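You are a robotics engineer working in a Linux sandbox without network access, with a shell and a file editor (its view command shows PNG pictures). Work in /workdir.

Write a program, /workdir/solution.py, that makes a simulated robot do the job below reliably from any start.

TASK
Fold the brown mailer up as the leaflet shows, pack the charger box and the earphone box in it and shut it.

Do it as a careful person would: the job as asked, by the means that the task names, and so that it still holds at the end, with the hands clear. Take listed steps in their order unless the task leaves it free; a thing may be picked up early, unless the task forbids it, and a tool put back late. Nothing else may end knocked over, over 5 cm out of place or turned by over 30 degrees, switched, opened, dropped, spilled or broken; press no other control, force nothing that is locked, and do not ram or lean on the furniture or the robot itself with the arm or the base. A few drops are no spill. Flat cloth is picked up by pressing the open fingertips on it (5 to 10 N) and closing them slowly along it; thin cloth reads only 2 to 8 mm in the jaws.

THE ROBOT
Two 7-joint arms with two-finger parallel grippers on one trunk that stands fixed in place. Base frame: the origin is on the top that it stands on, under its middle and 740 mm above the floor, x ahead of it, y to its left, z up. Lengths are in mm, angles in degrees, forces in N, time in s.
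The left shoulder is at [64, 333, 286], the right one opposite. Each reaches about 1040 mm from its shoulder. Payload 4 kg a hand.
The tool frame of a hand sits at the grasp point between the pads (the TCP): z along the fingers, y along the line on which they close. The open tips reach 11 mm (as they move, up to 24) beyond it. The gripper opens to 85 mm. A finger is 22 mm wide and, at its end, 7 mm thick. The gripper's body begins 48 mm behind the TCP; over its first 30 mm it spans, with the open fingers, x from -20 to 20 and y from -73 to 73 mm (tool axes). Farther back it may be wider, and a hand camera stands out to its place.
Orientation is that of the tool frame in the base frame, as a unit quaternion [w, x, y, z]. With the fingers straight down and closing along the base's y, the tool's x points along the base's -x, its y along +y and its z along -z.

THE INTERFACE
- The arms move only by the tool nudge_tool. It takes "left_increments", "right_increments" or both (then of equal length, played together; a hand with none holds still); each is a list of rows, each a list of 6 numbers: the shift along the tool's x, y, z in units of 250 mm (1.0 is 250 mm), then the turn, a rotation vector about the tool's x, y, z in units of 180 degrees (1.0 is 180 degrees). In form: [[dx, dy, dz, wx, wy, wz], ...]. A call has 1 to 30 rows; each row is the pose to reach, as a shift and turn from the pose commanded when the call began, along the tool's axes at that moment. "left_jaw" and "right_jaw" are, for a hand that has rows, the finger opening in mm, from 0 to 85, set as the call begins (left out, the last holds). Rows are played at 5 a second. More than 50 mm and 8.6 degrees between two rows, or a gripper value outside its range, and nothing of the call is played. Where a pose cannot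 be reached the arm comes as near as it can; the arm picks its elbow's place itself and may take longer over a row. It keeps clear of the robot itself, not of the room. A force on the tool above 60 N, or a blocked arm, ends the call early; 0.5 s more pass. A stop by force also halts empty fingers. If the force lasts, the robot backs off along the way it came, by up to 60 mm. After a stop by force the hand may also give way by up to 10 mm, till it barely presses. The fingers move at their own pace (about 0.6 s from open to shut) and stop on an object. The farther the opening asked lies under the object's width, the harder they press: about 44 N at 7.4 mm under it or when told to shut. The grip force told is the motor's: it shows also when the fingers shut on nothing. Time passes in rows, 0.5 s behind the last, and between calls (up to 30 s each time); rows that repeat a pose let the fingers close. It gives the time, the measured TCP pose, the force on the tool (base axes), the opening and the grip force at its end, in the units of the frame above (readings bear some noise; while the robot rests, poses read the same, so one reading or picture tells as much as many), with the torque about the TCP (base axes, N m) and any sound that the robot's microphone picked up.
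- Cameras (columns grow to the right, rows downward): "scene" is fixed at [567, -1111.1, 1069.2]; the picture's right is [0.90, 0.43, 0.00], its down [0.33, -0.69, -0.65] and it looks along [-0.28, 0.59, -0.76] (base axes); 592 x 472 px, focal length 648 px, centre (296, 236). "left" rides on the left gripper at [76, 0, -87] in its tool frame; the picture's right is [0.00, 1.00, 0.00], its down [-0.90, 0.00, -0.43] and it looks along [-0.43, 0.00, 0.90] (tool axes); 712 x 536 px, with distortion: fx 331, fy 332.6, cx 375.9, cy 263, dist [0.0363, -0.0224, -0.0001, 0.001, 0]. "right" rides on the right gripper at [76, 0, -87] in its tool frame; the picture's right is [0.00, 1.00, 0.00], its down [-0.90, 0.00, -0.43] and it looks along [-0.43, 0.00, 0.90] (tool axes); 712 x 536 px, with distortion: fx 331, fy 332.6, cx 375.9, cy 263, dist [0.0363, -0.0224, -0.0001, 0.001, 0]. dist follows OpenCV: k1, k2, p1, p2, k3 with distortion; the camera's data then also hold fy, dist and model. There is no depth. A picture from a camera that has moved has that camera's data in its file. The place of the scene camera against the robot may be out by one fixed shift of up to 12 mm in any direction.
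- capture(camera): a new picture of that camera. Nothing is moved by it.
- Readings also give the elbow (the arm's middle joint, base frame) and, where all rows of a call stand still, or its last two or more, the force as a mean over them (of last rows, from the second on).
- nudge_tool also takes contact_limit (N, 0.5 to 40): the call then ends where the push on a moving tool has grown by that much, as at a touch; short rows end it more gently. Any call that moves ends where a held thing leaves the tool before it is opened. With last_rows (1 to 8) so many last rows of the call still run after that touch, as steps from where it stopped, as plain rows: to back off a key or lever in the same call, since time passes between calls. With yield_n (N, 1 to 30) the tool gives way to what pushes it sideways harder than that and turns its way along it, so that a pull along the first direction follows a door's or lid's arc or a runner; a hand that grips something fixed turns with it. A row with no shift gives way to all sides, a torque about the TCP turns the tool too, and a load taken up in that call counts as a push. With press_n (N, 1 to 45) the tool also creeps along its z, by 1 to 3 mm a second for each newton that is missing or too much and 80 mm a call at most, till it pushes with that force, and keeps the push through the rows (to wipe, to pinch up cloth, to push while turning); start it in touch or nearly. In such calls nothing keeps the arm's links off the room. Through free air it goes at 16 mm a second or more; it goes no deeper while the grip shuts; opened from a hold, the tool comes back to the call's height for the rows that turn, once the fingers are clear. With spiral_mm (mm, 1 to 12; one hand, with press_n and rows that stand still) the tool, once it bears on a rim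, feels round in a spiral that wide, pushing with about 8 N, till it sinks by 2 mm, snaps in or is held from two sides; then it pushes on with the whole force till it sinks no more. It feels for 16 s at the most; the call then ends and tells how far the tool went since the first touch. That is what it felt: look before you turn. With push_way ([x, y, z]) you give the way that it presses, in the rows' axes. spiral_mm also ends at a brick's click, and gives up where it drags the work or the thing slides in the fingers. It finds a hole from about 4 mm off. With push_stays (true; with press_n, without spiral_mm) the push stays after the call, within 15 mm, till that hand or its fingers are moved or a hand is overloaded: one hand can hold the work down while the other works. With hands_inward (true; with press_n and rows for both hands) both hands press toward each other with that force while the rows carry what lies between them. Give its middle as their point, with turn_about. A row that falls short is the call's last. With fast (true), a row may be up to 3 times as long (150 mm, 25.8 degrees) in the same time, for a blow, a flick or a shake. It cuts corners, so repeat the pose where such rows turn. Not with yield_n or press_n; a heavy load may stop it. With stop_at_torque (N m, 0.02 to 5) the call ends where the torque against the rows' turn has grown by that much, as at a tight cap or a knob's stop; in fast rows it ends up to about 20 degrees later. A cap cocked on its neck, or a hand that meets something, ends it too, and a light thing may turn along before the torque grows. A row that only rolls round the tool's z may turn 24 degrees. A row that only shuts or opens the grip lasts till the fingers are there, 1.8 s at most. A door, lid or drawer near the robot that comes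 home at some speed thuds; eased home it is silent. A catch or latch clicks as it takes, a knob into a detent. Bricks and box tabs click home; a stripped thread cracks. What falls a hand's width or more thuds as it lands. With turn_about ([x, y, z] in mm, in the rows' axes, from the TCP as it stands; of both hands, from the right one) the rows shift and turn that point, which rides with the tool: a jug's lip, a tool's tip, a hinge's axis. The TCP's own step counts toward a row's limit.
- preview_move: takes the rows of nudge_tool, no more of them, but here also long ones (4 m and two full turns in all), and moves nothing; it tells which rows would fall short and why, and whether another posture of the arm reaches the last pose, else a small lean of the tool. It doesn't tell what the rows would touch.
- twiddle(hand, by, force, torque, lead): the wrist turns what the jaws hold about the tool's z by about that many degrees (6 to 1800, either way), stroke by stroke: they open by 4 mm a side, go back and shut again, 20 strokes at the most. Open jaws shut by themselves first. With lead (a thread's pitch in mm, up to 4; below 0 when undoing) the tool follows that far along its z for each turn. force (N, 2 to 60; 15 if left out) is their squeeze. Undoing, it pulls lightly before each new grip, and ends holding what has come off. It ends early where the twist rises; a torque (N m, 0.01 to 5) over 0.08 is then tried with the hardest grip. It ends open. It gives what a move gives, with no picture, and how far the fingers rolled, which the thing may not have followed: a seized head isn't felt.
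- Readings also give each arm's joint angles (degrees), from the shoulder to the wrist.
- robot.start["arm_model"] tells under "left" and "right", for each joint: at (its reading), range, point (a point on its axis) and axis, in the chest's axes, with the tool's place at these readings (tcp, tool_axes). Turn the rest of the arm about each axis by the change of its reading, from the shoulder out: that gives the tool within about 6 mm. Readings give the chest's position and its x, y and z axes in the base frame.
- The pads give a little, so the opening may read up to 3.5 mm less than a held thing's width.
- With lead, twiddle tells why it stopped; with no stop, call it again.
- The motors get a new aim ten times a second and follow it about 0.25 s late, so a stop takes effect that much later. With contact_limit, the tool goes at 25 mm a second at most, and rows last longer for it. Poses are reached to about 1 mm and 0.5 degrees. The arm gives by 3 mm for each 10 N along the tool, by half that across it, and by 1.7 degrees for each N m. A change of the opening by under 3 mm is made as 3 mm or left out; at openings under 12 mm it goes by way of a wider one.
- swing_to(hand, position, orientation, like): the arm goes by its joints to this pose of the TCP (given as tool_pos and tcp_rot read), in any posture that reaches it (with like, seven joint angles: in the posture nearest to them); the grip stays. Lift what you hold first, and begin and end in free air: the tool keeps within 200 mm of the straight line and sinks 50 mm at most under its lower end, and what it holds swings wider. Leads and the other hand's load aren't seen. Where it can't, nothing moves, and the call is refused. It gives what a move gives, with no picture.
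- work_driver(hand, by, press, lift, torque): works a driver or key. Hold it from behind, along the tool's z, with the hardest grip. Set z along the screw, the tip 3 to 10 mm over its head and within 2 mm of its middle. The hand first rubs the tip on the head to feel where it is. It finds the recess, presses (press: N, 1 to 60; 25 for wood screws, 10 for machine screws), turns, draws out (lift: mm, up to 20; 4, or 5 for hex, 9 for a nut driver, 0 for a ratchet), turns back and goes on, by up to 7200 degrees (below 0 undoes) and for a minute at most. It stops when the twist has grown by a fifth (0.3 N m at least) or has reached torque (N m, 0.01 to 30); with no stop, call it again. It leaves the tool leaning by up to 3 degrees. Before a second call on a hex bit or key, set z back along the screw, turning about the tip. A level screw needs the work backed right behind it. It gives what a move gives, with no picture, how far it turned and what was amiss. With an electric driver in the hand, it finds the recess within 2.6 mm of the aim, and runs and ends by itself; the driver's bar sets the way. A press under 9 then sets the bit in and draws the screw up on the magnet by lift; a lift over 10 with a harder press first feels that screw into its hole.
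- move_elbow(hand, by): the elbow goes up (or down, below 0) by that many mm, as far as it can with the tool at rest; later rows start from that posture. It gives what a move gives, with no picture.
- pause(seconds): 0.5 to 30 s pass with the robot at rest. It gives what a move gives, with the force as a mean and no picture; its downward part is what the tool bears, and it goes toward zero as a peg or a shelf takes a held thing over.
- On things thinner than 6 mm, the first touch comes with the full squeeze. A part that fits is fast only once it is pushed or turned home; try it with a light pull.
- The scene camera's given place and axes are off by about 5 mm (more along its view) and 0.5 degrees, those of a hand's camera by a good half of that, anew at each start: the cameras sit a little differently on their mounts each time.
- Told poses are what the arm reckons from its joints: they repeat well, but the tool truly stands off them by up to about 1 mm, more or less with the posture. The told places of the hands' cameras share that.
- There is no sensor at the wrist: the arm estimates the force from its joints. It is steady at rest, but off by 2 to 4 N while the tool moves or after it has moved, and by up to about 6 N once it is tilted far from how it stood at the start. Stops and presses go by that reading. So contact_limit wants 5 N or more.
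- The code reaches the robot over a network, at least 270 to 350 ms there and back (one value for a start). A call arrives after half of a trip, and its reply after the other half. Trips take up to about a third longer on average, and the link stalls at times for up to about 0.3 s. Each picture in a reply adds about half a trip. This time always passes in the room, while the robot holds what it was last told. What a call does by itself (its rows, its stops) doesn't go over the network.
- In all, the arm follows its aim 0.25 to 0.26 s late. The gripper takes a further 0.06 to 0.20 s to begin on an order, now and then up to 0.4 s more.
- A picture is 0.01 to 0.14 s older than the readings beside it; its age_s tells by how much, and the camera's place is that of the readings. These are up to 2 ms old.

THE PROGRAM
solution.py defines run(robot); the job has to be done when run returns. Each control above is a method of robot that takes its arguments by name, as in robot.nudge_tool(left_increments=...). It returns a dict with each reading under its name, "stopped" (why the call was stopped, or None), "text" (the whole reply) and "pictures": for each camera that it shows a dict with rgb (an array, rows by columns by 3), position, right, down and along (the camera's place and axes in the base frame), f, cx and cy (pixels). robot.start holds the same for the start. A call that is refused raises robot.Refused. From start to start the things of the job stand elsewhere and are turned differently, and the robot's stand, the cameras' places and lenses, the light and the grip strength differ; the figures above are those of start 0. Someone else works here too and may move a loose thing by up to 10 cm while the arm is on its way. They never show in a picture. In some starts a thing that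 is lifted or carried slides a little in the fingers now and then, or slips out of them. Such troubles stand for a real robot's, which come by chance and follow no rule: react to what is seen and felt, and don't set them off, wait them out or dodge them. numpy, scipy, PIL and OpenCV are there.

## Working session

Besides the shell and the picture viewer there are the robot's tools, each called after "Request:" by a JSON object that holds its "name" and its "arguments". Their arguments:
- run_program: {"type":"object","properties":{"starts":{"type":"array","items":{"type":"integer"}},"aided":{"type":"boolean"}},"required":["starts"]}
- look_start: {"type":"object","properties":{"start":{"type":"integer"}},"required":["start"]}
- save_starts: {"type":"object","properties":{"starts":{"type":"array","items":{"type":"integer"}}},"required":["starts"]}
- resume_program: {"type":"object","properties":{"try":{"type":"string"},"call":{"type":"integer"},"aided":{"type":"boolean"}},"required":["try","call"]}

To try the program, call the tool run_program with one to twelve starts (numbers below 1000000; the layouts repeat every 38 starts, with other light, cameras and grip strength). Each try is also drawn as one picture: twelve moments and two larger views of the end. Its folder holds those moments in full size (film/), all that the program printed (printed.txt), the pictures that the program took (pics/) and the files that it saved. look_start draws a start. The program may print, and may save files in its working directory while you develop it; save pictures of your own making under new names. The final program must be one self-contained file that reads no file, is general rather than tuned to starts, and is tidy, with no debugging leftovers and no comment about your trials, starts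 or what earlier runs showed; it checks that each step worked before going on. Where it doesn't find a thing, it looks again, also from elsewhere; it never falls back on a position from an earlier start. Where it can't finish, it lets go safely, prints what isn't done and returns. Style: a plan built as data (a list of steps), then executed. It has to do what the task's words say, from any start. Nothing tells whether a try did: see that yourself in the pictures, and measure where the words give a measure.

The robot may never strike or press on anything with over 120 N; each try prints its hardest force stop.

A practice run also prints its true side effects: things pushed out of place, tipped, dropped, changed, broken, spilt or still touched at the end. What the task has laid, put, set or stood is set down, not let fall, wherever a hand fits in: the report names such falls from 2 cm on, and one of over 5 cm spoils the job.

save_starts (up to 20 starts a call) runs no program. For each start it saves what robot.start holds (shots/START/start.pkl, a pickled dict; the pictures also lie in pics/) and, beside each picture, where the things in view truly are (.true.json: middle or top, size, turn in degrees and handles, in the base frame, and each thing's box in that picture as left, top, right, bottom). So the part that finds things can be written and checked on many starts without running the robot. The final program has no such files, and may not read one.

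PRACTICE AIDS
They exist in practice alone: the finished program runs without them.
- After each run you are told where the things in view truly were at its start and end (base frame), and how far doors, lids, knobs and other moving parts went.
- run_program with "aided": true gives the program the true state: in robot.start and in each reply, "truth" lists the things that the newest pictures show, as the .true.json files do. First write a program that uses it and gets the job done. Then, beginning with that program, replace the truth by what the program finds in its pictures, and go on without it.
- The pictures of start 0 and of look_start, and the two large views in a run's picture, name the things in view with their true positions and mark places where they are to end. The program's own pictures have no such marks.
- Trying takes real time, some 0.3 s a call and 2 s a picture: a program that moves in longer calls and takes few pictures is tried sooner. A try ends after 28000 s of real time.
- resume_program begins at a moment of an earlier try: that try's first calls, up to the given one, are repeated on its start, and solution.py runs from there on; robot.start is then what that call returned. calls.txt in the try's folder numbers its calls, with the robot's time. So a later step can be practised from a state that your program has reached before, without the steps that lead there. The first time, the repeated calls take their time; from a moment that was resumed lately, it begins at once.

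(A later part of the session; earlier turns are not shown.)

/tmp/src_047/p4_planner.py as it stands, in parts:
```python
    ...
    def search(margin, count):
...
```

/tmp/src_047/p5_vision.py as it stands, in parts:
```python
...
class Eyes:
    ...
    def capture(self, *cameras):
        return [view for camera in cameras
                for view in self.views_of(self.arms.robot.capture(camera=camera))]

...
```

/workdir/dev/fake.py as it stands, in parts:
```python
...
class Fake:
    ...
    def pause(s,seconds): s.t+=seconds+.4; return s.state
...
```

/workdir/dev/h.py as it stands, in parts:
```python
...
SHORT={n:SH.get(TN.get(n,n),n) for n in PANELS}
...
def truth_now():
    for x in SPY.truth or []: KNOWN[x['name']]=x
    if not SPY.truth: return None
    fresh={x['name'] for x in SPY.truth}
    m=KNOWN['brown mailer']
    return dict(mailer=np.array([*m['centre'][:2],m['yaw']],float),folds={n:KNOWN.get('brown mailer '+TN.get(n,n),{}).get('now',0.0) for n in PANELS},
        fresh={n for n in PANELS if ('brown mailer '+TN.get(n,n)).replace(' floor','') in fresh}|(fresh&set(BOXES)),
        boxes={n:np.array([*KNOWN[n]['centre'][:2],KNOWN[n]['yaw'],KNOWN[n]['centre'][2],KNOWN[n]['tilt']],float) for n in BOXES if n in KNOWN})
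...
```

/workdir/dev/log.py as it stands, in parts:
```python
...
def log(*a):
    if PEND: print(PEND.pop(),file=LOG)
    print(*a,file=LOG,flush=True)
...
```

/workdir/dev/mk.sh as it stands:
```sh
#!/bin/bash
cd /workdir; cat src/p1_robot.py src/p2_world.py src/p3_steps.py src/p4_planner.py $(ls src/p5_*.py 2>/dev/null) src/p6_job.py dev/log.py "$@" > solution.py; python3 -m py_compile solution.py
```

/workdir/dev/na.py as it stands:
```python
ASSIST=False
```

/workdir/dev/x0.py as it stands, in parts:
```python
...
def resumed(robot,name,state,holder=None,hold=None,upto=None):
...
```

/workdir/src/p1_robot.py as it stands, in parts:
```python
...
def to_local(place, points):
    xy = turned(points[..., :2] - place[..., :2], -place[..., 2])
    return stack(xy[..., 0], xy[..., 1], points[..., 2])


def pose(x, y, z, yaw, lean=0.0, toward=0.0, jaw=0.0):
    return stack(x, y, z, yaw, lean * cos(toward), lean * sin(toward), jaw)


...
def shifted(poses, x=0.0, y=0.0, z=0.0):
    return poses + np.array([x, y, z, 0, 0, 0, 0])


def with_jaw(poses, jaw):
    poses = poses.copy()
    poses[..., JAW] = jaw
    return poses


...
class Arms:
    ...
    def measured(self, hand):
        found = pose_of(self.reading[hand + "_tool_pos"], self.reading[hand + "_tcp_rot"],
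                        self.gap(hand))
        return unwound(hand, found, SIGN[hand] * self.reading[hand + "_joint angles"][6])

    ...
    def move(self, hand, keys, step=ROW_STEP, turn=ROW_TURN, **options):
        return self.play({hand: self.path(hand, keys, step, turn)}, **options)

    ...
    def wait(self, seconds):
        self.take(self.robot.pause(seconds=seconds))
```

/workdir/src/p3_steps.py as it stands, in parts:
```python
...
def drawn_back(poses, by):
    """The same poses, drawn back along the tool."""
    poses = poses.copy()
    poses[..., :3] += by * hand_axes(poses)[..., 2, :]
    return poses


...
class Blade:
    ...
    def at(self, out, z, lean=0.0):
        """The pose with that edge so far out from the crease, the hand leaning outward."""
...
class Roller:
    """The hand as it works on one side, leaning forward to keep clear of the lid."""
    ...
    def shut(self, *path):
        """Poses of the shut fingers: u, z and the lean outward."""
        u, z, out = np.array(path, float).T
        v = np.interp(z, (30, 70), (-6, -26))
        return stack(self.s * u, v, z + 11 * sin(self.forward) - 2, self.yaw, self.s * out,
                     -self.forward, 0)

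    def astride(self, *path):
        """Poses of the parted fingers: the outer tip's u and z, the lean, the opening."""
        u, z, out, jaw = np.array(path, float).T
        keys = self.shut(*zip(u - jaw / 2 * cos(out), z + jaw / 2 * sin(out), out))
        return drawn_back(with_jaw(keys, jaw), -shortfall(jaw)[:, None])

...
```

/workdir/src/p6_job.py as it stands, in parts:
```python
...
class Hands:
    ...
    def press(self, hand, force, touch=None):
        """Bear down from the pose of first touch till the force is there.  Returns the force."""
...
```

View /tmp/a.png

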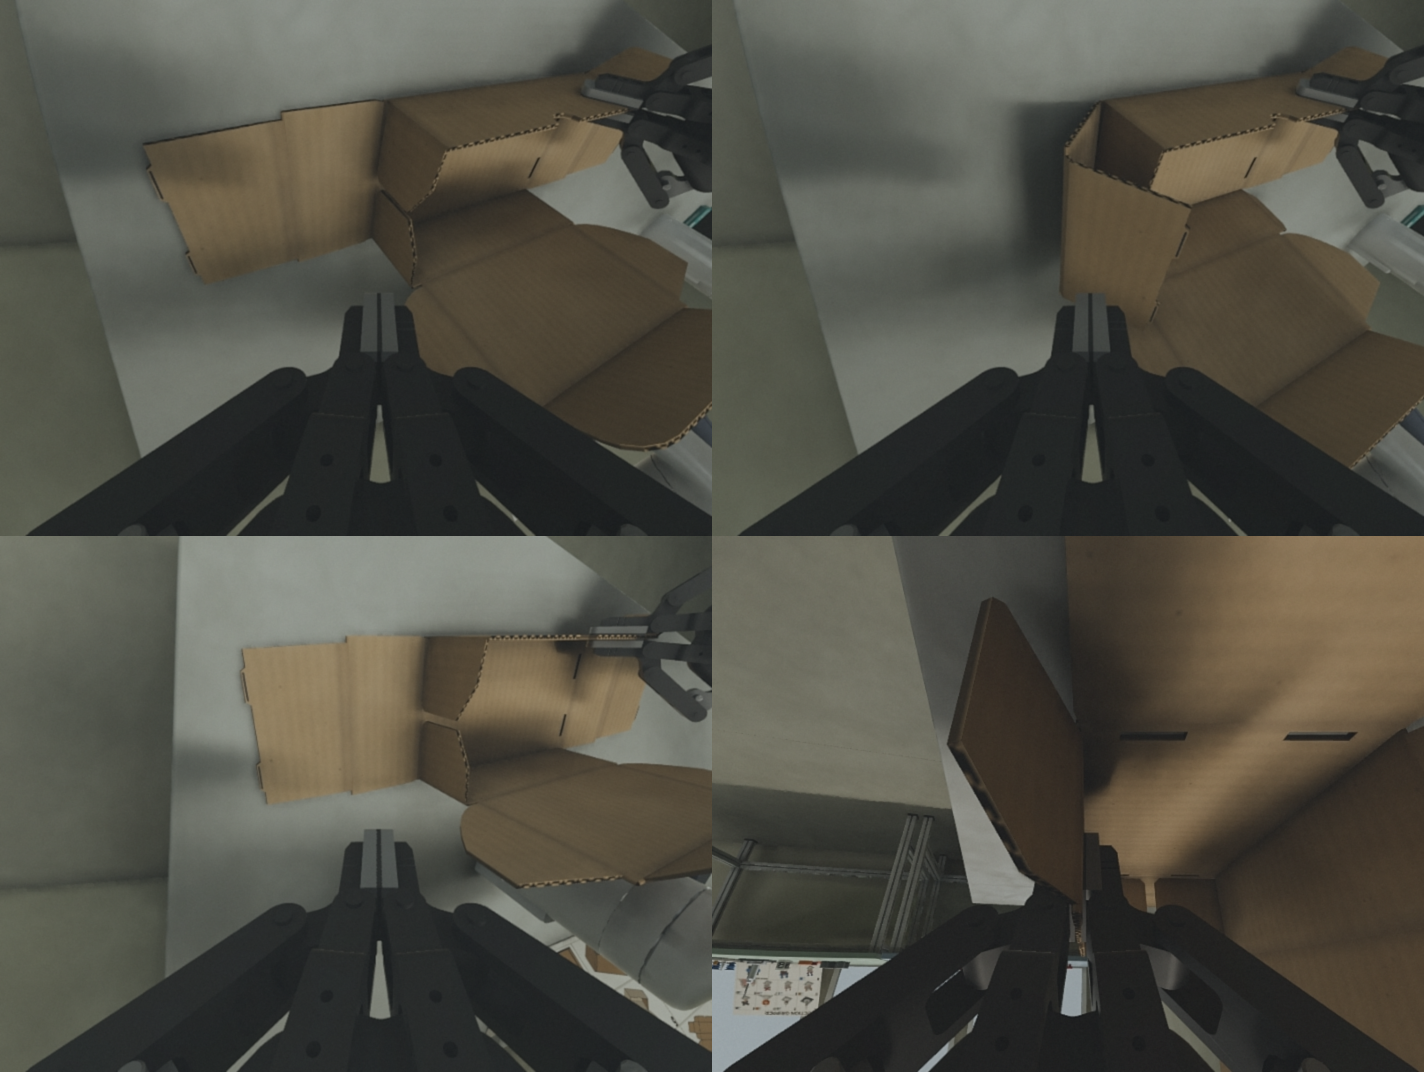

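```bash
cd /workdir; cat > /tmp/bb.py <<'E'
import re,sys,glob
for f in sys.argv[1:]:
    L=open(f+'/log.txt').read().split('\n'); print('#####',f)
    cur=None; out=[]; work=False; mx=0
    for l in L:
        if l.startswith('=='): 
            cur=l[3:]; work=False
        if l.startswith(' work'): 
            work=True
            if cur and ('outer wall' in cur): out.append('\n  '+cur+':')
        if l.startswith('   see') or l.startswith('   view'): work=False
        if cur=='back wall' and l.startswith('  #'):
            m=re.search(r' B=(\d+)',l)
            if m: mx=max(mx,int(m[1]))
        if work and cur and 'outer wall' in cur and l.startswith('  #'):
            s=cur[0].upper(); g=lambda k:(re.search(r' %s=(-?\d+)'%k,l) or [0,'.'])[1]
            t=re.search(r' t(\d+)',l)
            out.append('%s:B%s/L%s/w%s%s%s'%(re.search(r'(\d+)s',l)[1],g('B'),g('Lid'),g(s+'w'),'/t'+t[1] if t and t[1]!='0' else '','/top'+g(s+'t') if g(s+'t')!='.' else ''))
    print(' max B',mx,' '.join(out))
E
python3 /tmp/bb.py runs/049_*
```

```text
##### runs/049_start116
 max B 152 
  right outer wall: 431:B81/L./w. 433:B92/L5/w6/t1 436:B89/L1/w1 439:B87/L1/w. 440:B87/L1/w./t6 442:B87/L./w./t6/top2 444:B87/L./w./top7 451:B86/L1/w1/top98 455:B86/L1/w1/top98 458:B86/L./w1/top54 
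  left outer wall: 641:B88/L./w. 644:B91/L6/w8/t1 647:B91/L1/w1/t1 650:B91/L1/w. 651:B91/L1/w./t6 653:B91/L1/w./t6/top1 655:B91/L./w./top6 662:B88/L./w./top98 666:B88/L./w./top98 669:B88/L./w5/top53
##### runs/049_start118
 max B 152 
  right outer wall: 468:B81/L./w. 470:B92/L5/w6/t2 472:B91/L1/w1 475:B91/L1/w. 477:B90/L1/w./t7 479:B90/L1/w./t6/top1 480:B90/L./w./t1/top6 487:B88/L1/w1/top98 491:B88/L1/w1/top98 494:B88/L./w1/top54 496:B88/L./w1/top54 
  left outer wall: 668:B88/L./w. 670:B91/L7/w9/t1 673:B91/L1/w1/t1 675:B91/L1/w. 677:B91/L1/w./t7 679:B91/L1/w./t6/top2 681:B91/L./w./top6 688:B88/L./w./t1/top99 692:B88/L./w./t1/top99 694:B88/L./w6/t2/top56 696:B88/L./w6/t2/top56
##### runs/049_start119
 max B 157 
  right outer wall: 563:B84/L./w. 566:B92/L5/w6/t2 568:B92/L1/w1 571:B91/L1/w. 572:B91/L1/w. 574:B91/L1/w. 576:B90/L1/w. 583:B90/L1/w1 587:B90/L1/w1 590:B90/L1/w1 
  right outer wall: 598:B90/L1/w1 600:B92/L5/w6/t2 603:B92/L1/w1 605:B92/L1/w. 607:B92/L1/w./t6 609:B92/L1/w./t5/top3 611:B92/L1/w./top7 617:B80/L./w7/top69 621:B80/L./w7/top69 624:B80/L./w7/top36
##### runs/049_start120
 max B 152 
  right outer wall: 516:B81/L./w. 518:B92/L6/w7/t2 521:B90/L1/w1 523:B89/L1/w. 525:B89/L1/w./t6 527:B89/L1/w./t6/top1 529:B89/L./w./top7 535:B87/L1/w1/top98 539:B87/L1/w1/top98 542:B87/L./w1/top55 544:B87/L./w1/top55 
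  left outer wall: 706:B89/L./w. 708:B91/L7/w9/t1 710:B91/L1/w1/t1 713:B91/L1/w./t1 714:B91/L1/w./t6 716:B91/L1/w./t6/top2 718:B91/L./w./t1/top6 725:B88/L./w./t1/top98 729:B88/L./w./t1/top98 732:B88/L./w7/t1/top56 733:B88/L./w7/t1/top56
##### runs/049_start124
 max B 154 
  right outer wall: 498:B83/L./w. 500:B92/L6/w7/t1 502:B91/L1/w1 505:B90/L1/w. 506:B90/L1/w./t6 508:B90/L./w./t5/top2 510:B90/L./w./top7 516:B89/L1/w1/top99 520:B89/L1/w1/top99 523:B88/L./w1/top55 
  left outer wall: 679:B89/L./w. 681:B91/L7/w8/t1 685:B91/L1/w1/top1 688:B91/L1/w./top1 689:B91/L1/w./t7/top1 691:B91/L1/w./t6/top2 693:B91/L./w./t1/top6 700:B88/L./w./top99 703:B88/L./w./top98 706:B88/L./w5/top52 708:B88/L./w5/top52
##### runs/049_start126
 max B 153 
  right outer wall: 448:B81/L./w. 450:B92/L5/w6/t2 453:B90/L1/w1 456:B90/L1/w. 457:B90/L1/w./t7 459:B90/L1/w./t6/top1 461:B89/L1/w./top6 468:B89/L1/w1/top98 472:B89/L1/w1/top98 475:B88/L./w1/top54 476:B88/L./w1/top54 
  left outer wall: 641:B89/L./w. 643:B91/L7/w8/t1 646:B91/L1/w1/t1 650:B91/L1/w. 651:B91/L1/w./t7 653:B91/L1/w./t6/top1 655:B91/L./w./top7 662:B88/L./w./top99 666:B88/L./w./top98 669:B88/L./w6/top53 670:B88/L./w6/top53
##### runs/049_start127
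 max B 151 
  right outer wall: 486:B81/L./w. 488:B92/L6/w6/t1 491:B89/L1/w1 494:B88/L1/w. 495:B87/L1/w./t6 497:B87/L./w./t6/top1 499:B87/L./w./top6 506:B86/L1/w1/top98 510:B86/L1/w1/top98 512:B86/L./w1/top55 514:B86/L./w1/top55 
  left outer wall: 654:B89/L./w. 656:B91/L7/w8/t1 658:B91/L1/w1/t1 661:B91/L1/w./t1 663:B91/L1/w./t7 665:B91/L1/w./t6/top1 666:B91/L./w./t1/top6 673:B87/L./w./t1/top98 677:B88/L./w./top98 680:B88/L./w6/top56 681:B88/L./w6/top56
##### runs/049_start132
 max B 0 
##### runs/049_start143
 max B 152 
  right outer wall: 556:B82/L./w. 558:B92/L6/w7/t2 561:B90/L1/w1 563:B89/L1/w. 565:B88/L1/w./t6 567:B88/L1/w./t6/top2 569:B88/L1/w./top7 576:B87/L1/w1/top98 579:B87/L1/w1/top98 582:B86/L1/w1/top55 584:B86/L1/w1/top55 
  left outer wall: 739:B89/L./w. 741:B91/L7/w9/t1 744:B91/L1/w1 746:B91/L1/w. 748:B91/L1/w./t7 750:B91/L1/w./t6/top2 752:B91/L./w./top7 759:B88/L./w./top99 763:B88/L./w./top99 766:B88/L./w6/t1/top49 767:B88/L./w6/t1/top49
##### runs/049_start146
 max B 153 
  right outer wall: 468:B82/L./w. 470:B92/L6/w7/t2 473:B91/L1/w1 475:B91/L1/w. 477:B90/L1/w./t6 479:B90/L1/w./t6/top1 481:B90/L./w./top7 487:B89/L1/w1/top99 491:B89/L1/w1/top98 494:B88/L./w1/top54 496:B88/L./w1/top54 
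  left outer wall: 671:B88/L./w. 673:B91/L8/w9/t1 676:B91/L1/w1/t1 678:B91/L1/w./t1 680:B91/L1/w./t6 682:B91/L1/w./t6/top2 684:B91/L1/w./top7 690:B88/L./w./t1/top99 694:B88/L./w./t1/top98 697:B88/L./w6/t1/top56 699:B88/L./w6/t1/top56
```

```bash
cd /workdir; cp -r src /tmp/src_049; cat > dev/x3.py <<'E'
def run(robot):
    J,S=resumed(robot,'049_start119',246,None,None,1)
    A=J.arms; hand='left'
    [SPY.capture(camera=c) for c in ('left','right','scene')]; SPY.pause(seconds=0.5)
    log('seen',J.scene.mailer,'true',truth_now()['mailer'])
    J.scene.mailer=truth_now()['mailer']
    R=Roller(1,-90,14)
    def show(t):
        T=truth_now(); log('   ',t,'tip',to_local(T['mailer'],A.measured(hand)[:3]),' '.join('%s=%.1f'%(SHORT[n],T['folds'][n]) for n in ('back wall','lid','right wing','right outer wall','right wall top','right inner wall')))
    P=lambda u,v: J.at(pose(u,v,128,-90,28,0))
    show('start')
    A.move(hand,[P(205,20),P(205,110),P(150,140),P(120,126)],28)
    for v in (74,71,68,65):
        A.move(hand,P(120,v),14); show('pushed %d'%v)
        A.move(hand,P(120,90),20); show('off')
    A.wait(8); show('+8')
    A.move(hand,[P(175,90),P(175,25),P(120,25)],26)
    for v in (44,47,50,53):
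        A.move(hand,P(120,v),14); show('back %d'%v)
        A.move(hand,P(120,30),20); show('off')
    A.wait(8); show('+8')
    A.move(hand,[P(175,25),P(175,100),P(120,100)],26)
    A.move(hand,P(120,67),14); A.move(hand,[P(120,85),P(205,90),P(205,20)],26); show('set')
    for jaw,depth in ((6,-8),(3,-12)):
        A.move(hand,J.at(R.astride((189,98,35,53))),12)
        A.move(hand,J.at(R.astride((151,43,35,53),(128,48,30,53),(112,48,22,53),(102,46,12,53),(101,25,0,53),(101,16,0,53),(101,16,0,38),(101,16,0,24))),11); show('24')
        k=with_jaw(R.shut((95.5,16,0)),jaw)
        A.move(hand,J.at(k)); show('squeezed')
        for z in (-4,depth,depth-4):
            A.move(hand,J.at(shifted(k,z=z)),4); show('down %d'%z)
        A.move(hand,J.at(R.astride((110,9,0,30),(110,82,0,30))),16); show('open')
        if truth_now()['folds']['right outer wall']>80: break
        A.move(hand,J.at(R.astride((120,110,10,30))),16)
    top=R.shut((94,80,0),(94,69,0))
    A.move(hand,J.at(top),6); J.press(hand,34); show('pressed'); A.move(hand,J.at(drawn_back(top[-1],50)),20); show('end')
E
dev/mk.sh dev/na.py dev/h.py dev/x0.py dev/x3.py
```

```text
(no output)
```

Request:
{"name": "resume_program", "arguments": {"try": "049_start119", "call": 250, "aided": true}}

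```text
start 119: the program ran to its end; ended at 705 s after 40 calls; force stops 0; side effects: ml box front is still touched; picture: runs/050_start119/film.png
truly, at the start (base frame, mm): brown mailer middle [166.0, -28.0, 2.0], turned 92.0 degrees; charger box middle [210.0, -335.0, 10.0], turned -141.0 degrees; brown mailer inside top [162.0, -28.0, 3.0], turned 92.0 degrees; earphone box middle [13.0, 224.0, 9.0], turned -137.0 degrees; brown mailer front wall middle [254.0, -25.0, 2.0], turned to 0.0 degrees (shut 90.0, open 0.0); brown mailer right front ear middle [249.0, 95.0, 2.0], turned to -0.0 degrees (shut 90.0, open 0.0); brown mailer left front ear middle [257.0, -145.0, 2.0], turned to -0.0 degrees (shut 90.0, open 0.0)
truly, at the end (base frame, mm): brown mailer middle [201.0, 401.0, 2.0], turned 105.0 degrees; charger box middle [239.0, -641.0, 10.0], turned 30.0 degrees; brown mailer inside top [197.0, 400.0, 3.0], turned 105.0 degrees; earphone box middle [81.0, -600.0, 9.0], turned 180.0 degrees; brown mailer left front ear middle [293.0, 303.0, 32.0], turned to -20.5 degrees (shut 90.0, open 0.0); brown mailer front wall middle [255.0, 415.0, 33.0], turned to 90.5 degrees (shut 90.0, open 0.0); brown mailer right wall top middle [177.0, 493.0, 64.0], turned to 94.9 degrees (shut 90.0, open 0.0); brown mailer left outer wall middle [233.0, 275.0, 2.0], turned to 0.6 degrees (shut 90.0, open 0.0); brown mailer right lid wing middle [119.0, 493.0, 120.0], turned to 7.9 degrees (shut 90.0, open 0.0); brown mailer right front ear middle [207.0, 501.0, 32.0], turned to 89.5 degrees (shut 90.0, open 0.0); brown mailer right outer wall middle [176.0, 496.0, 33.0], turned to 89.6 degrees (shut 90.0, open 0.0); brown mailer right inner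 wall middle [178.0, 490.0, 33.0], turned to 85.5 degrees (shut 90.0, open 0.0); brown mailer left wall top middle [242.0, 241.0, 2.0], turned to 0.5 degrees (shut 90.0, open 0.0); brown mailer back wall middle [145.0, 386.0, 33.0], turned to 88.6 degrees (shut 90.0, open 0.0); brown mailer right back ear middle [146.0, 485.0, 32.0], turned to 89.5 degrees (shut 90.0, open 0.0); brown mailer left back ear middle [162.0, 271.0, 31.0], turned to -30.6 degrees (shut 90.0, open 0.0)
truly, parts that move: brown mailer front wall turns from 90 (shut) to 0 (open) degrees: 0 at the start, 0 to 150.2 on the way, 90.5 at the end; brown mailer right front ear turns from 90 (shut) to 0 (open) degrees: -0 at the start, -41.8 to 153 on the way, 89.5 at the end; brown mailer left front ear turns from 90 (shut) to 0 (open) degrees: -0 at the start, -41.8 to -0 on the way, -20.5 at the end; brown mailer right outer wall turns from 90 (shut) to 0 (open) degrees: -0 at the start, -0 to 90.1 on the way, 89.6 at the end; brown mailer right wall top turns from 90 (shut) to 0 (open) degrees: 0 at the start, 0 to 94.9 on the way, 94.9 at the end; brown mailer right inner wall turns from 90 (shut) to 0 (open) degrees: 0 at the start, 0 to 111.2 on the way, 85.5 at the end; brown mailer right back ear turns from 90 (shut) to 0 (open) degrees: 0 at the start, -62.4 to 157.3 on the way, 89.5 at the end; brown mailer back wall turns from 90 (shut) to 0 (open) degrees: -0 at the start, -0.1 to 157.3 on the way, 88.6 at the end
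```

```bash
cd /workdir; grep -v "^  #" runs/050_start119/log.txt | cut -c1-170; grep "^  #" runs/050_start119/log.txt | tail -14 | cut -c1-220
```

```text
seen [ 199.3  401.5 -255.6] true [201. 401. 105.]
    start tip [206.2  19.4 127.6] B=80.7 Lid=0.0 Rw=7.9 Ro=44.6 Rt=36.8 Ri=44.0
    pushed 74 tip [118.1  76.6 128.6] B=85.8 Lid=-0.8 Rw=8.0 Ro=44.6 Rt=36.8 Ri=44.0
    off tip [118.2  92.4 128.4] B=85.8 Lid=-0.8 Rw=8.0 Ro=44.6 Rt=36.8 Ri=44.0
    pushed 71 tip [118.6  73.3 128.5] B=87.2 Lid=-0.8 Rw=8.1 Ro=44.6 Rt=36.8 Ri=44.0
    off tip [118.1  92.4 128.4] B=87.3 Lid=-0.8 Rw=8.1 Ro=44.6 Rt=36.8 Ri=44.0
    pushed 68 tip [118.2  69.7 128.6] B=88.7 Lid=-0.7 Rw=8.1 Ro=44.6 Rt=36.8 Ri=44.0
    off tip [118.3  92.3 128.4] B=88.7 Lid=-0.7 Rw=8.1 Ro=44.6 Rt=36.8 Ri=44.0
    pushed 65 tip [118.1  67.5 128.7] B=89.2 Lid=-0.1 Rw=7.7 Ro=44.6 Rt=36.8 Ri=44.1
    off tip [118.1  92.4 128.8] B=89.2 Lid=-0.0 Rw=7.7 Ro=44.6 Rt=36.8 Ri=44.1
    +8 tip [119.7  90.1 128.8] B=89.2 Lid=-0.0 Rw=7.7 Ro=44.6 Rt=36.8 Ri=44.1
    back 44 tip [119.6  44.4 128.2] B=87.0 Lid=-0.0 Rw=7.7 Ro=44.5 Rt=36.8 Ri=44.1
    off tip [119.6  30.1 128.3] B=87.0 Lid=-0.0 Rw=7.7 Ro=44.5 Rt=36.8 Ri=44.1
    back 47 tip [119.6  47.6 128.1] B=85.5 Lid=-0.0 Rw=7.7 Ro=44.5 Rt=36.8 Ri=44.1
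    off tip [119.5  30.4 128.3] B=85.5 Lid=-0.0 Rw=7.7 Ro=44.5 Rt=36.8 Ri=44.1
    back 50 tip [119.8  50.6 128.3] B=84.4 Lid=-0.0 Rw=7.7 Ro=44.5 Rt=36.8 Ri=44.1
    off tip [119.7  30.5 128.6] B=84.2 Lid=-0.0 Rw=7.7 Ro=44.5 Rt=36.8 Ri=44.1
    back 53 tip [119.1  53.3 128.5] B=83.0 Lid=-0.0 Rw=7.7 Ro=44.5 Rt=36.8 Ri=44.1
    off tip [119.5  30.  128.8] B=83.0 Lid=-0.0 Rw=7.7 Ro=44.5 Rt=36.8 Ri=44.1
    +8 tip [119.4  30.1 128.8] B=83.0 Lid=-0.0 Rw=7.7 Ro=44.5 Rt=36.8 Ri=44.0
    set tip [204.3  20.4 128.1] B=88.7 Lid=-0.0 Rw=7.8 Ro=44.5 Rt=36.8 Ri=44.0
    24 tip [89.2 -5.4 16.7] B=88.6 Lid=-0.0 Rw=7.9 Ro=88.9 Rt=68.1 Ri=97.4
    squeezed tip [94.9 -5.3 16.8] B=88.6 Lid=-0.0 Rw=7.9 Ro=90.0 Rt=68.8 Ri=111.2
    down -4 tip [94.8 -5.2 16.7] B=88.6 Lid=-0.0 Rw=7.9 Ro=90.0 Rt=68.9 Ri=111.1
    down -8 tip [94.8 -5.3 16.6] B=88.6 Lid=-0.0 Rw=7.9 Ro=90.0 Rt=69.4 Ri=110.7
    down -12 tip [94.9 -5.5 11.2] B=88.6 Lid=-0.0 Rw=7.9 Ro=89.9 Rt=71.9 Ri=108.2
    open tip [ 94.7 -25.2  82. ] B=88.6 Lid=-0.0 Rw=7.9 Ro=89.8 Rt=71.5 Ri=107.5
    pressed tip [ 92.8 -24.7  67.1] B=88.6 Lid=-0.0 Rw=7.9 Ro=89.6 Rt=94.9 Ri=85.5
    end tip [ 93.9 -37.  118.9] B=88.6 Lid=-0.0 Rw=7.9 Ro=89.6 Rt=94.9 Ri=85.5
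  #27 682s nudge L8 g0.0 l[0 4 -1] r[0 2 6] M201,401,2 y105 t0 B=88 F=90 Lbe=-30 Lfe=-20 Ri=44 Rt=36 Rw=7  
  #28 684s nudge L6 g53.2 l[-1 0 0] r[-1 1 7] M201,401,2 y105 t0 B=88 F=90 Lbe=-30 Lfe=-20 Rbe=86 Rfe=86 Ri=44 Ro=44 Rt=36 Rw=7  
  #29 689s nudge L18 g53.5 l[-2 1 4] r[-2 0 7] M200,400,2 y105 t0 B=88 F=90 Lfe=-20 Rbe=89 Rfe=89 Ri=72 Ro=90 Rt=61 Rw=7  
  #30 690s nudge L1 g36.8 l[0 0 0] r[-2 2 5] M200,400,2 y105 t0 B=88 F=90 Lfe=-20 Rbe=89 Rfe=89 Ri=92 Ro=89 Rt=59 Rw=7  
  #31 692s nudge L1 g22.8 l[-2 1 2] r[-1 1 5] M201,400,2 y105 t0 B=88 F=90 Lbe=-30 Lfe=-20 Rbe=89 Rfe=89 Ri=97 Ro=88 Rt=68 Rw=7  
  #32 694s nudge L1 g9.2 l[-1 -1 1] r[-1 2 3] M201,401,2 y105 t0 B=88 F=90 Lbe=-30 Lfe=-20 Rbe=89 Rfe=89 Ri=111 Ro=90 Rt=68 Rw=7  
  #33 694s nudge L1 g9.2 l[-1 -1 10] r[0 0 6] M201,401,2 y105 t0 B=88 F=90 Lbe=-30 Lfe=-20 Rbe=89 Rfe=89 Ri=111 Ro=90 Rt=68 Rw=7   lag[ 0.6  0.8 -4.1]
  #34 696s nudge L1 g9.2 l[-1 -1 22] r[0 0 6] M201,401,2 y105 t0 B=88 F=90 Lbe=-30 Lfe=-20 Rbe=89 Rfe=89 Ri=110 Ro=90 Rt=69 Rw=7   lag[ 0.5  0.8 -8. ]
  #35 697s nudge L1 g9.2 l[-1 -2 16] r[-1 1 7] M201,401,2 y105 t0 B=88 F=90 Lbe=-30 Lfe=-20 Rbe=89 Rfe=89 Ri=108 Ro=89 Rt=71 Rw=7   lag[ 0.3  0.8 -6.6]
  #36 699s nudge L6 g30.4 l[-1 1 0] r[0 3 5] M201,401,2 y105 t0 B=88 F=90 Lfe=-20 Rbe=89 Rfe=89 Ri=107 Ro=89 Rt=71 Rw=7  
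  #37 701s nudge L3 g0.0 l[1 -1 1] r[-2 0 9] M201,401,2 y105 t0 B=88 F=90 Lfe=-20 Rbe=89 Rfe=89 Ri=107 Ro=89 Rt=71 Rw=7   lag[ 1.1  1.1 -0.8]
  #38 702s nudge L3 g0.0 l[0 0 22] r[-1 1 5] M200,401,2 y104 t0 B=88 F=90 Lfe=-20 Rbe=89 Rfe=89 Ri=97 Ro=89 Rt=81 Rw=7   lag[-1.8 -0.8 -7.2]
  #39 704s nudge L2 g0.0 l[1 -1 33] r[-1 1 6] M200,401,2 y104 t0 B=88 F=90 Lfe=-20 Rbe=89 Rfe=89 Ri=85 Ro=89 Rt=94 Rw=7   lag[ -2.9  -1.8 -11.4]
  #40 705s nudge L4 g0.0 l[0 1 1] r[-2 3 6] M201,401,2 y105 t0 B=88 F=90 Lbe=-30 Lfe=-20 Rbe=89 Rfe=89 Ri=85 Ro=89 Rt=94 Rw=7  
```

```bash
cd /workdir; ls runs/049_start132 runs/049_start132/film runs/049_start132/pics; cat runs/049_start132/printed.txt; cat src/p4_planner.py
```

```text
runs/049_start132:
calls.txt
film
film.png
log.txt
pics
printed.txt
solution.py

runs/049_start132/film:
00_0s.png
01_9s.png
02_9s.png
03_20s.png
04_22s.png
05_29s.png
06_29s.png
07_29s.png
08_38s.png
09_46s.png
10_46s.png
11_50s.png

runs/049_start132/pics:
000_left.json
000_left.png
000_right.json
000_right.png
000_scene.json
000_scene.png
007_scene.json
007_scene.png
008_left.json
008_left.png
009_right.json
009_right.png
013_scene.json
013_scene.png
014_left.json
014_left.png
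015_right.json
015_right.png
020_left.json
020_left.png
Stopped: the left hand didn't get through: the left hand couldn't reach that far.  Not done: the whole job


# ---------------------------------------------------------------- where and how to work

AMPLE = 30.0                # room beyond this counts for little
ENOUGH = 8.0                # with this much room a step is done where the mailer lies
MOVE_COST, GRIP_COST = 700.0, 400.0
GRID_AXES = np.arange(80, 681, 40.0), np.arange(-720, 721, 40.0), np.arange(-180, 180, 15.0)
GRID = np.stack(np.meshgrid(*GRID_AXES, indexing="ij"), -1).reshape(-1, 3)
GRID_SHAPE = tuple(len(axis) for axis in GRID_AXES)
FLOOR_CORNERS = PANELS["floor"].outline * [0.8, 0.8, 1]


def in_chunks(function, items, size):
    parts = [function(items[k:k + size]) for k in range(0, max(len(items), 1), size)]
    return np.concatenate(parts)


def lying_room(scene, places, points):
    """The room that card with these edge points has at each place."""
    raised = points[points[:, 2] > 8]

    def room(some):
        gaps = [scene.room_gap(to_base(some[:, None], points)).min(-1) - 12,
                scene.inset(to_base(some[:, None], FLOOR_CORNERS)).min(-1)]
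        upright = to_base(some[:, None], raised)
        return np.min(gaps + [rod_gap(upright, a, b).min(-1, initial=999) - r - 8
                              for a, b, r in STAND[:5]], 0)
    return in_chunks(room, places, 2000)


def swept_card(step):
    """Edge points of the card on its way through a step."""
    states = [{name: angle + share * (step.after[name] - angle)
               for name, angle in step.before.items()} for share in (0, 0.2, 0.6, 1)]
    return thinned(np.concatenate([card_points(folds) for folds in states]), 24)


def best_ways(scene, step, places, held=None):
    """For each place: room, working hand, way and hold.  A hold already taken is favoured."""
    def best(some):
        found = np.zeros((len(some), 4))
        found[:, 0] = -99
        for index, hand in enumerate(HANDS):
            work, work_room, twist = scene.reach(hand, placed(some[:, None, None], step.samples))
            work_room = np.where(np.ptp(twist, axis=-1) < 180, work_room.min(-1), -99)
            rows = np.flatnonzero(work_room.max(-1) > -10)
            holds = placed(some[rows, None], step.holds)
            hold, hold_room, _ = scene.reach(OTHER[hand], holds)
            hold_room = np.minimum(hold_room, scene.inset(holds[..., :3]) - 12)
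            rooms = np.broadcast_arrays(work_room[rows, :, None], hold_room[:, None], step.fits)
            room = np.minimum(np.min(rooms, 0), AMPLE)
            bonus = 0.02 * np.minimum(rooms, 70).sum(0) - step.awkward
            if held is not None and held[0] == OTHER[hand]:
                bonus = bonus + 12 * ((norm(step.holds - held[1]) < 1) & (room > ENOUGH))
            room, bonus = (part.reshape(len(rows), step.fits.size) for part in (room, bonus))
            top = np.argsort(-room - bonus, -1)[:, :12 if len(places) > 1 else 200]
            ways, takes = np.unravel_index(top, step.fits.shape)
            line = np.arange(len(rows))[:, None]
            apart = mutual_gap(work[rows[:, None], ways], hold[line, takes, None]).min(-1)
            merit = np.minimum(room[line, top], step.gain * (apart - ARMS_APART)) + bonus[line, top]
            pick = line[:, 0], merit.argmax(-1)
            better = merit[pick] > found[rows, 0]
            found[rows[better]] = stack(merit[pick], index, ways[pick], takes[pick])[better]
        return found

    found = np.zeros((len(places), 4))
    swept = swept_card(step)
    found[:, 0] = np.minimum(lying_room(scene, places, swept[swept[:, 2] > 8]), 99)
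    if step.slides:
        slid = to_base(places[:, None], FLOOR_CORNERS - [0, step.slides, 0])
        found[:, 0] = np.minimum(found[:, 0], scene.inset(slid).min(-1))
    rows = np.flatnonzero(found[:, 0] > -10)
    lying = found[rows, 0]
    found[rows] = in_chunks(best, places[rows], 60)
    found[rows, 0] = np.minimum(found[rows, 0], 2 * lying + 6)
    return found


def cost_of(room):
    return np.where(room > 0, 0.6 * np.maximum(AMPLE - room, 0) ** 2, np.inf)


def within_reach(scene):
    spans = np.array([norm(GRID[:, :2] - SHOULDER[hand][:2]) for hand in HANDS])
    return (spans.max(0) < 900) & (spans.min(0) > 150) & (scene.inset(GRID * [1, 1, 0]) > 45)


def outlook(scene, steps):
    """For each step and each place of the grid, what it costs to do it there and go on."""
    rows = np.flatnonzero(within_reach(scene))
    costs, onward = {}, np.zeros(len(GRID))
    for step in reversed(steps):
        cost = np.full(len(GRID), np.inf)
        cost[rows] = cost_of(step.rooms(scene, GRID[rows]))
        costs[step.name] = cost + onward
        onward = np.minimum(costs[step.name], min(costs[step.name].min() + MOVE_COST, 1e5))
    return costs


def handles(folds):
    """The grips by which the mailer can be drawn over the table: (hand, pose) each."""
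    names = ["front wall"] if folds["front wall"] > 40 else ["flap"] if folds["flap"] > 40 else []
    return [(hand, grip) for name in names for hand in HANDS
            for grip in grips_on(name, (0,), (-24, 0, 24))]


def drag_room(scene, hand, grip, places, points):
    _, room, twist = scene.reach(hand, placed(places, grip))
    return np.minimum(room, lying_room(scene, places, points) + 5), twist


def between(start, end, step=20.0, turn=6.0):
    count = int(max(norm(end[:2] - start[:2]) / step, abs(end[2] - start[2]) / turn)) + 1
    return np.linspace(start, end, count + 1)


def plan_drag(scene, costs):
    """The legs, (hand, grip, places) each, that take the mailer to the best place in reach."""
    grips, points = handles(scene.folds), card_points(scene.folds)
    rows = np.flatnonzero(scene.inset(GRID * [1, 1, 0]) > 45)
    lying = lying_room(scene, GRID[rows], points)
    rows, lying = rows[lying > 0], lying[lying > 0]
    count, places = len(rows), GRID[rows]
    index = np.full(len(GRID), -1)
    index[rows] = np.arange(count)
    index = np.pad(index.reshape(GRID_SHAPE), ((1, 1), (1, 1), (0, 0)), constant_values=-1)
    pairs = np.concatenate([stack(index, np.roll(index, shift, (0, 1, 2))).reshape(-1, 2)
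                            for shift in itertools.product((-1, 0, 1), repeat=3) if any(shift)])
    a, b = pairs[pairs.min(1) >= 0].astype(int).T
    length = lambda p, q: np.hypot(norm(p[..., :2] - q[..., :2]), 1.5 * wrap(p[..., 2] - q[..., 2]))
    source, first = count * (len(grips) + 1), length(places, scene.mailer)
    edges = []
    for layer, (hand, grip) in enumerate(grips, 1):
        _, room, twist = scene.reach(hand, placed(places, grip))
        worry = 0.4 * (1 + (np.maximum(AMPLE - np.minimum(room, lying), 0) / 12) ** 2)
        good = (room[a] > 3) & (room[b] > 3) & (np.abs(twist[a] - twist[b]) < 60)
        nodes, free = layer * count + np.arange(count), np.flatnonzero(room > 3)
        edges += [stack(nodes[a], nodes[b], length(places[a], places[b]) * worry[b])[good],
                  stack(nodes, np.arange(count), 1.0)[free],
                  stack(np.arange(count), nodes, GRIP_COST + 150 * worry)[free]]
        _, here, twist_here = scene.reach(hand, placed(scene.mailer[None], grip))
        if here[0] > 0:
            near = free[(first[free] < 75) & (np.abs(twist[free] - twist_here) < 60)]
            edges.append(stack(source, nodes[near], first[near] + cost_of(here[0]) + 1))
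    edges = np.concatenate(edges) if edges else np.zeros((0, 3))
    graph = coo_matrix((edges[:, 2], edges[:, :2].astype(int).T), (source + 1, source + 1))
    distance, previous = dijkstra(graph.tocsr(), indices=source, return_predecessors=True)
    total = distance[:count] + costs[rows]
    if not np.isfinite(total).any():
        raise Halt("there is no place within reach at which to go on")
    chain = [int(total.argmin())]
    while previous[chain[0]] != source:
        chain.insert(0, previous[chain[0]])
    legs, start = [], scene.mailer
    for layer, nodes in itertools.groupby(chain, lambda node: node // count):
        if layer:
            way = np.array([start] + [places[node % count] for node in nodes])
            way[:, 2] = np.unwrap(way[:, 2], period=360)
            legs.append((*grips[layer - 1], straightened(scene, *grips[layer - 1], way, points)))
            start = way[-1]
    return legs


def straightened(scene, hand, grip, way, points):
    """The way with its corners cut wherever that leaves as much room."""
    rooms = drag_room(scene, hand, grip, way, points)[0]
    kept = [0]
    while kept[-1] < len(way) - 1:
        for end in range(len(way) - 1, kept[-1], -1):
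            room, twist = drag_room(scene, hand, grip, between(way[kept[-1]], way[end]), points)
            if (room.min() > min(rooms[kept[-1]:end + 1].min() - 2, 20)
                    and np.abs(np.diff(twist)).max() < 60):
                break
        kept.append(end)
    return np.concatenate([between(way[i], way[j])[1:] for i, j in zip(kept, kept[1:])])


SHOVES = stack(*np.meshgrid(*2 * [np.arange(-150, 151, 30.0)]), 0).reshape(-1, 3)
SHOVERS = with_jaw(shifted(holds_at([(0, 70)], [(0, 0), (0, 90)] + [(14, way) for way in range(0, 360, 45)]),
                           z=4), 0)


def plan_shove(scene, step):
    """What it costs to get room for a step by sliding the flat blank, and the stroke for it."""
    shares = np.linspace(0, 2, 9)[:, None, None]
    lying = lying_room(scene, (scene.mailer + shares * SHOVES).reshape(-1, 3), card_points(scene.folds))
    clear = np.cumprod(lying.reshape(len(shares), -1) >= min(lying[0], 0) - 1, 0)
    length = norm(SHOVES)
    costs = cost_of(step.rooms(scene, scene.mailer + SHOVES)) + length + 200 * (length > 0)
    best = np.where(clear[4], costs, np.inf).argmin()
    if not clear[4, best] or np.isinf(costs[best]):
        return np.inf, np.zeros(3)
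    return costs[best], SHOVES[best] * (2 if clear[8, best] and length[best] < 90 else 1)


def rest_poses(scene, hand, start):
    """Poses high up round the arm's base, as far round as the arm can swing from that start."""
    way = np.arange(-120, 121, 20.0)
    x, y, _ = SHOULDER[hand]
    poses = np.array([pose(x + out * cos(way), y + out * sin(way), z, way + yaw, jaw=start[JAW])
                      for out, z in ((300, 400), (380, 300), (270, 230)) for yaw in (-80, 0, 80)])
    bars = np.cumsum(scene.reach(hand, poses)[1].max(0) < -30)
    here = np.abs(way - way_from_base(hand, start)).argmin()
    return poses[:, np.abs(bars - bars[here]) <= 1].reshape(-1, 7)


def air_room(scene, hand, poses, other, load=None):
    """The room at poses in free air, and the last joint; other holds the other arm's balls."""
    balls, room, twist = scene.reach(hand, poses)
    gaps = [room, poses[:, Z] - 4, mutual_gap(balls, other) - ARMS_APART]
    low, radii = balls[:, :IN_HAND], RADII[:IN_HAND]
    if load is not None:
        held = poses[:, None, :3] + load @ hand_axes(poses)
        gaps += [(gap - LOAD_RADIUS - 8).min(-1) for gap in (
            held[..., 2], scene.room_gap(held), *(rod_gap(held, a, b) - r for a, b, r in STAND))]
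        low, radii = np.concatenate([low, held], 1), np.r_[radii, [LOAD_RADIUS] * len(load)]
    if scene.mailer is not None:
        gaps.append((card_gap(to_local(scene.mailer, low), scene.folds) - radii).min(-1) - 8)
    gaps += [(scene.box_gap(low, name) - radii).min(-1) - 5 for name in scene.boxes]
    return np.min(gaps, 0), twist


POSE_SCALE = np.array([1, 1, 1, 1.5, 4, 4, 0])


def plan_route(scene, hand, start, goal, other, load=None):
    """A dense path through free air, or None.  It is sought among poses strewn about."""
    ends = with_jaw(np.array([start, unwound(hand, goal)]), max(start[JAW], goal[JAW]))
    end_rooms = air_room(scene, hand, ends, other, load)[0]
    chance = np.random.default_rng(0)

    def spare(poses, margin):
        room, twist = air_room(scene, hand, poses, other, load)
        near = norm((poses[:, None] - ends) * POSE_SCALE) * margin / 200 + end_rooms - 3
        return room - np.minimum(near.min(-1), margin), twist

    def passes(a, b, margin):
        room, twist = spare(np.r_[[a], dense([a, b], 18, 8)], margin)
        return room.min() >= 0 and np.abs(np.diff(twist)).max() < 90

    def search(margin, count):
        share = np.clip(chance.uniform(-0.6, 1.6, (count, 1)), 0, 1)
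        sizes = chance.choice([0.25, 0.5, 1, 2], (count, 3))[:, [0, 0, 0, 1, 2, 2, 2]]
        scatter = sizes * [80, 80, 60, 30, 10, 10, 0]
        nodes = ends[0] + share * (ends[1] - ends[0]) + scatter * (
            chance.normal(size=(count, 7)) + np.eye(7)[Z])
        nodes = np.r_[nodes, rest_poses(scene, hand, ends[0])]
        nodes = nodes[(spare(nodes, margin)[0] > 2) & (norm(nodes[:, LEAN_X:JAW]) < 45)]
        nodes = np.r_[ends, nodes]
        costs = norm((nodes[:, None] - nodes) * POSE_SCALE) ** 1.6
        tried = {}
        for _ in range(500):
            previous = dijkstra(costs, indices=1, return_predecessors=True)[1]
            chain = [0]
            while previous[chain[-1]] >= 0:
                chain.append(previous[chain[-1]])
            if chain[-1] != 1:
                return None
            for edge in zip(chain, chain[1:]):
                if edge not in tried:
                    tried[edge] = passes(*nodes[list(edge)], margin)
                    costs[edge[::-1]] *= tried[edge]
            if all(tried[edge] for edge in zip(chain, chain[1:])):
                return nodes[chain]

    for margin, count in ((30, 250), (14, 500), (4, 1200)):
        keys = ends if passes(*ends, margin) else search(margin, count)
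        if keys is not None:
            kept = [0]
            while kept[-1] < len(keys) - 1:
                kept.append(next(k for k in range(len(keys) - 1, 0, -1) if k == kept[-1] + 1
                                 or passes(keys[kept[-1]], keys[k], margin)))
            return with_jaw(dense(keys[kept]), goal[JAW])
    return None


def grip_room(scene, hand, name, grips, places=None):
    """The room that a hand has to take a box by these grips, where it lies or at those places."""
    places = scene.boxes[name] if places is None else places[:, None]
    poses = placed(places, grips)
    balls, room, _ = scene.reach(hand, poses)
    room = np.minimum(room, scene.reach(hand, shifted(poses, z=70))[1])
    low = balls[..., :IN_HAND, :]
    gaps = [room] + [(scene.box_gap(low, other) - RADII[:IN_HAND]).min(-1) + 4
                     for other in scene.boxes if other != name]
    raised = [panel for panel, outline in outlines(scene.folds).items() if outline[:, 2].max() > 8]
    if raised:
        gaps.append(hand_gap(to_local(scene.mailer, low), scene.folds, raised))
    return np.min(gaps, 0)


def packing_room(scene, hand, name):
    """The room that a hand has for each packing grip, from either end of a box."""
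    return grip_room(scene, hand, name, Pack.grips, scene.boxes[name] + [[0, 0, 0], [0, 0, 180]])


def footprint(step, place):
    """Points on the table that the card or the fingers may pass over in a step."""
    tips = step.samples.reshape(-1, 7)[:, :3]
    ring = 35 * stack(cos(np.arange(0, 360, 60)), sin(np.arange(0, 360, 60)), 0)
    points = np.r_[swept_card(step), (tips[tips[:, Z] < 45][:, None] + ring).reshape(-1, 3)]
    return to_base(place, thinned(points[points[:, 2] < 45] * [1, 1, 0], 24))


def trail(folds, places):
    """Points on the table that the card passes over as it is drawn along."""
    points = card_points(folds)
    swept = to_base(places[:, None], points[points[:, 2] < 45] * [1, 1, 0])
    return thinned(swept.reshape(-1, 3), 16)


def ground_needed(scene, steps, costs):
    """Points on the table that the card is likely to pass over in these steps."""
    scene, ground = replace(scene), []
    for step in steps:
        scene.folds = step.before
        if handles(scene.folds) and step.rooms(replace(scene, boxes={}), scene.mailer[None])[0] < ENOUGH:
            places = np.concatenate([leg[2] for leg in plan_drag(scene, costs[step.name])])
            ground.append(trail(scene.folds, places))
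            scene.mailer = places[-1]
        ground.append(footprint(step, scene.mailer))
    return thinned(np.concatenate(ground), 24)


def plan_parking(scene, name, ground, packer=None):
    """Choices of (hand, grip, place) that take a box off that ground, the best first.

    If the hand that is to pack it is given, the place is for that hand, before the mailer.
    """
    spots = GRID[(GRID[:, 2] % 30 == 0) & (scene.inset(GRID * [1, 1, 0]) > 70)]
    others = [place[None, :2] for other, place in scene.boxes.items() if other != name]
    apart = in_chunks(lambda some: norm(some[:, None, :2] - ground[:, :2]).min(-1), spots, 500) - 56
    for other in others:
        apart = np.minimum(apart, 2 * (norm(spots[:, :2] - other) - 125))
    spots, apart = spots[apart > 10], apart[apart > 10]
    far = 0.05 * norm(spots[:, :2] - scene.boxes[name][:2])
    if packer:
        far = norm(to_local(scene.mailer, spots)[:, :2] - [0, -150])
    awkward = norm(BOX_GRIPS[:, [X, LEAN_X, LEAN_Y]] * [0.3, 0.1, 1.0])
    found = []
    for hand in HANDS:
        ease = np.minimum(grip_room(scene, hand, name, BOX_GRIPS), AMPLE) - awkward
        later = np.max([grip_room(scene, packer or hand, name, Pack.grips[:1], spots + [0, 0, turn])
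                        for turn in (0, 180)], (0, 2))
        for index in [k for k in np.argsort(-ease)[:6] if ease[k] + awkward[k] > -4]:
            level = BOX_GRIPS[index] * LEVEL
            room = np.minimum(grip_room(scene, hand, name, level[None], spots)[:, 0], later)
            merit = (3 * ease[index] + 3 * np.minimum(room, AMPLE) + np.minimum(apart, 130) - far
                     - 9999 * (room < ENOUGH))
            found += [(merit[k], hand, BOX_GRIPS[index], spots[k]) for k in np.argsort(-merit)[:2]]
    return [choice[1:] for choice in sorted(found, key=lambda choice: -choice[0]) if choice[0] > -5000]


LENS, LENS_TILT = np.array([76.0, 0.0, 111.0]), 25.5        # a hand's camera, along the hand's axes
STANCES = np.array([pose(0, 0, 0, yaw, lean, toward) for yaw in range(0, 360, 30)
                    for lean in (0, 15, 30) for toward in range(0, 360 if lean else 1, 45)])


def plan_views(scene, hand, start, other, targets, unlike=()):
    """Poses from which a hand's camera sees these groups of points, the best first."""
    poses = np.tile(with_jaw(STANCES, start[JAW]), (3, 1))
    distance = np.repeat([220, 290, 390], len(STANCES))[:, None]
    poses[:, :3] = targets[0].mean(0) + (
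        (distance * [sin(10), 0, cos(10)] - LENS)[:, None] @ hand_axes(poses))[:, 0]
    poses = np.r_[[start], poses]
    room, twist = air_room(scene, hand, poses, other)
    room[0] = AMPLE
    poses[:, YAW] = way_from_base(hand, poses) - twist + wrap(
        poses[:, YAW] - way_from_base(hand, poses) + twist)
    poses, room = poses[room > 12], room[room > 12]
    axes = hand_axes(poses)
    eyes = (poses[:, :3] + LENS @ axes)[:, None]
    merit = 0.004 * np.minimum(room, AMPLE) - 0.0006 * norm((poses - start) * POSE_SCALE)
    merit[0] += 0.08
    for earlier in unlike:
        merit -= np.maximum(1 - np.abs(wrap(poses[:, YAW] - earlier[YAW])) / 100, 0)
    blocks = np.r_[np.c_[other, RADII], [(*(a + share * (b - a)), r) for a, b, r in STAND
                                         for share in np.linspace(0, 1, 5)]]
    for points in targets:
        rays = points - eyes
        length = norm(rays)
        rays /= length[..., None]
        x, side, up = np.moveaxis(rays @ axes.swapaxes(1, 2), -1, 0)
        ahead, high = turned(stack(-up, x), LENS_TILT).transpose(2, 0, 1)
        seen = (np.abs(high - 0.35 * ahead) < 0.39 * ahead) & (np.abs(side) < 0.95 * ahead)
        centres = blocks[:, :3] - eyes
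        along = np.clip(rays @ centres.swapaxes(1, 2), 0, length[..., None])
        seen &= (norm(centres)[:, None] ** 2 - along ** 2 > blocks[:, 3] ** 2).all(-1)
        if scene.mailer is not None:
            seen &= ~behind_card(to_local(scene.mailer, points - 5 * rays),
                                 to_local(scene.mailer, eyes), scene.folds)
        merit += (seen * np.sqrt(250 / np.maximum(length, 200))).mean(-1)
    return poses[np.argsort(-merit)]
```

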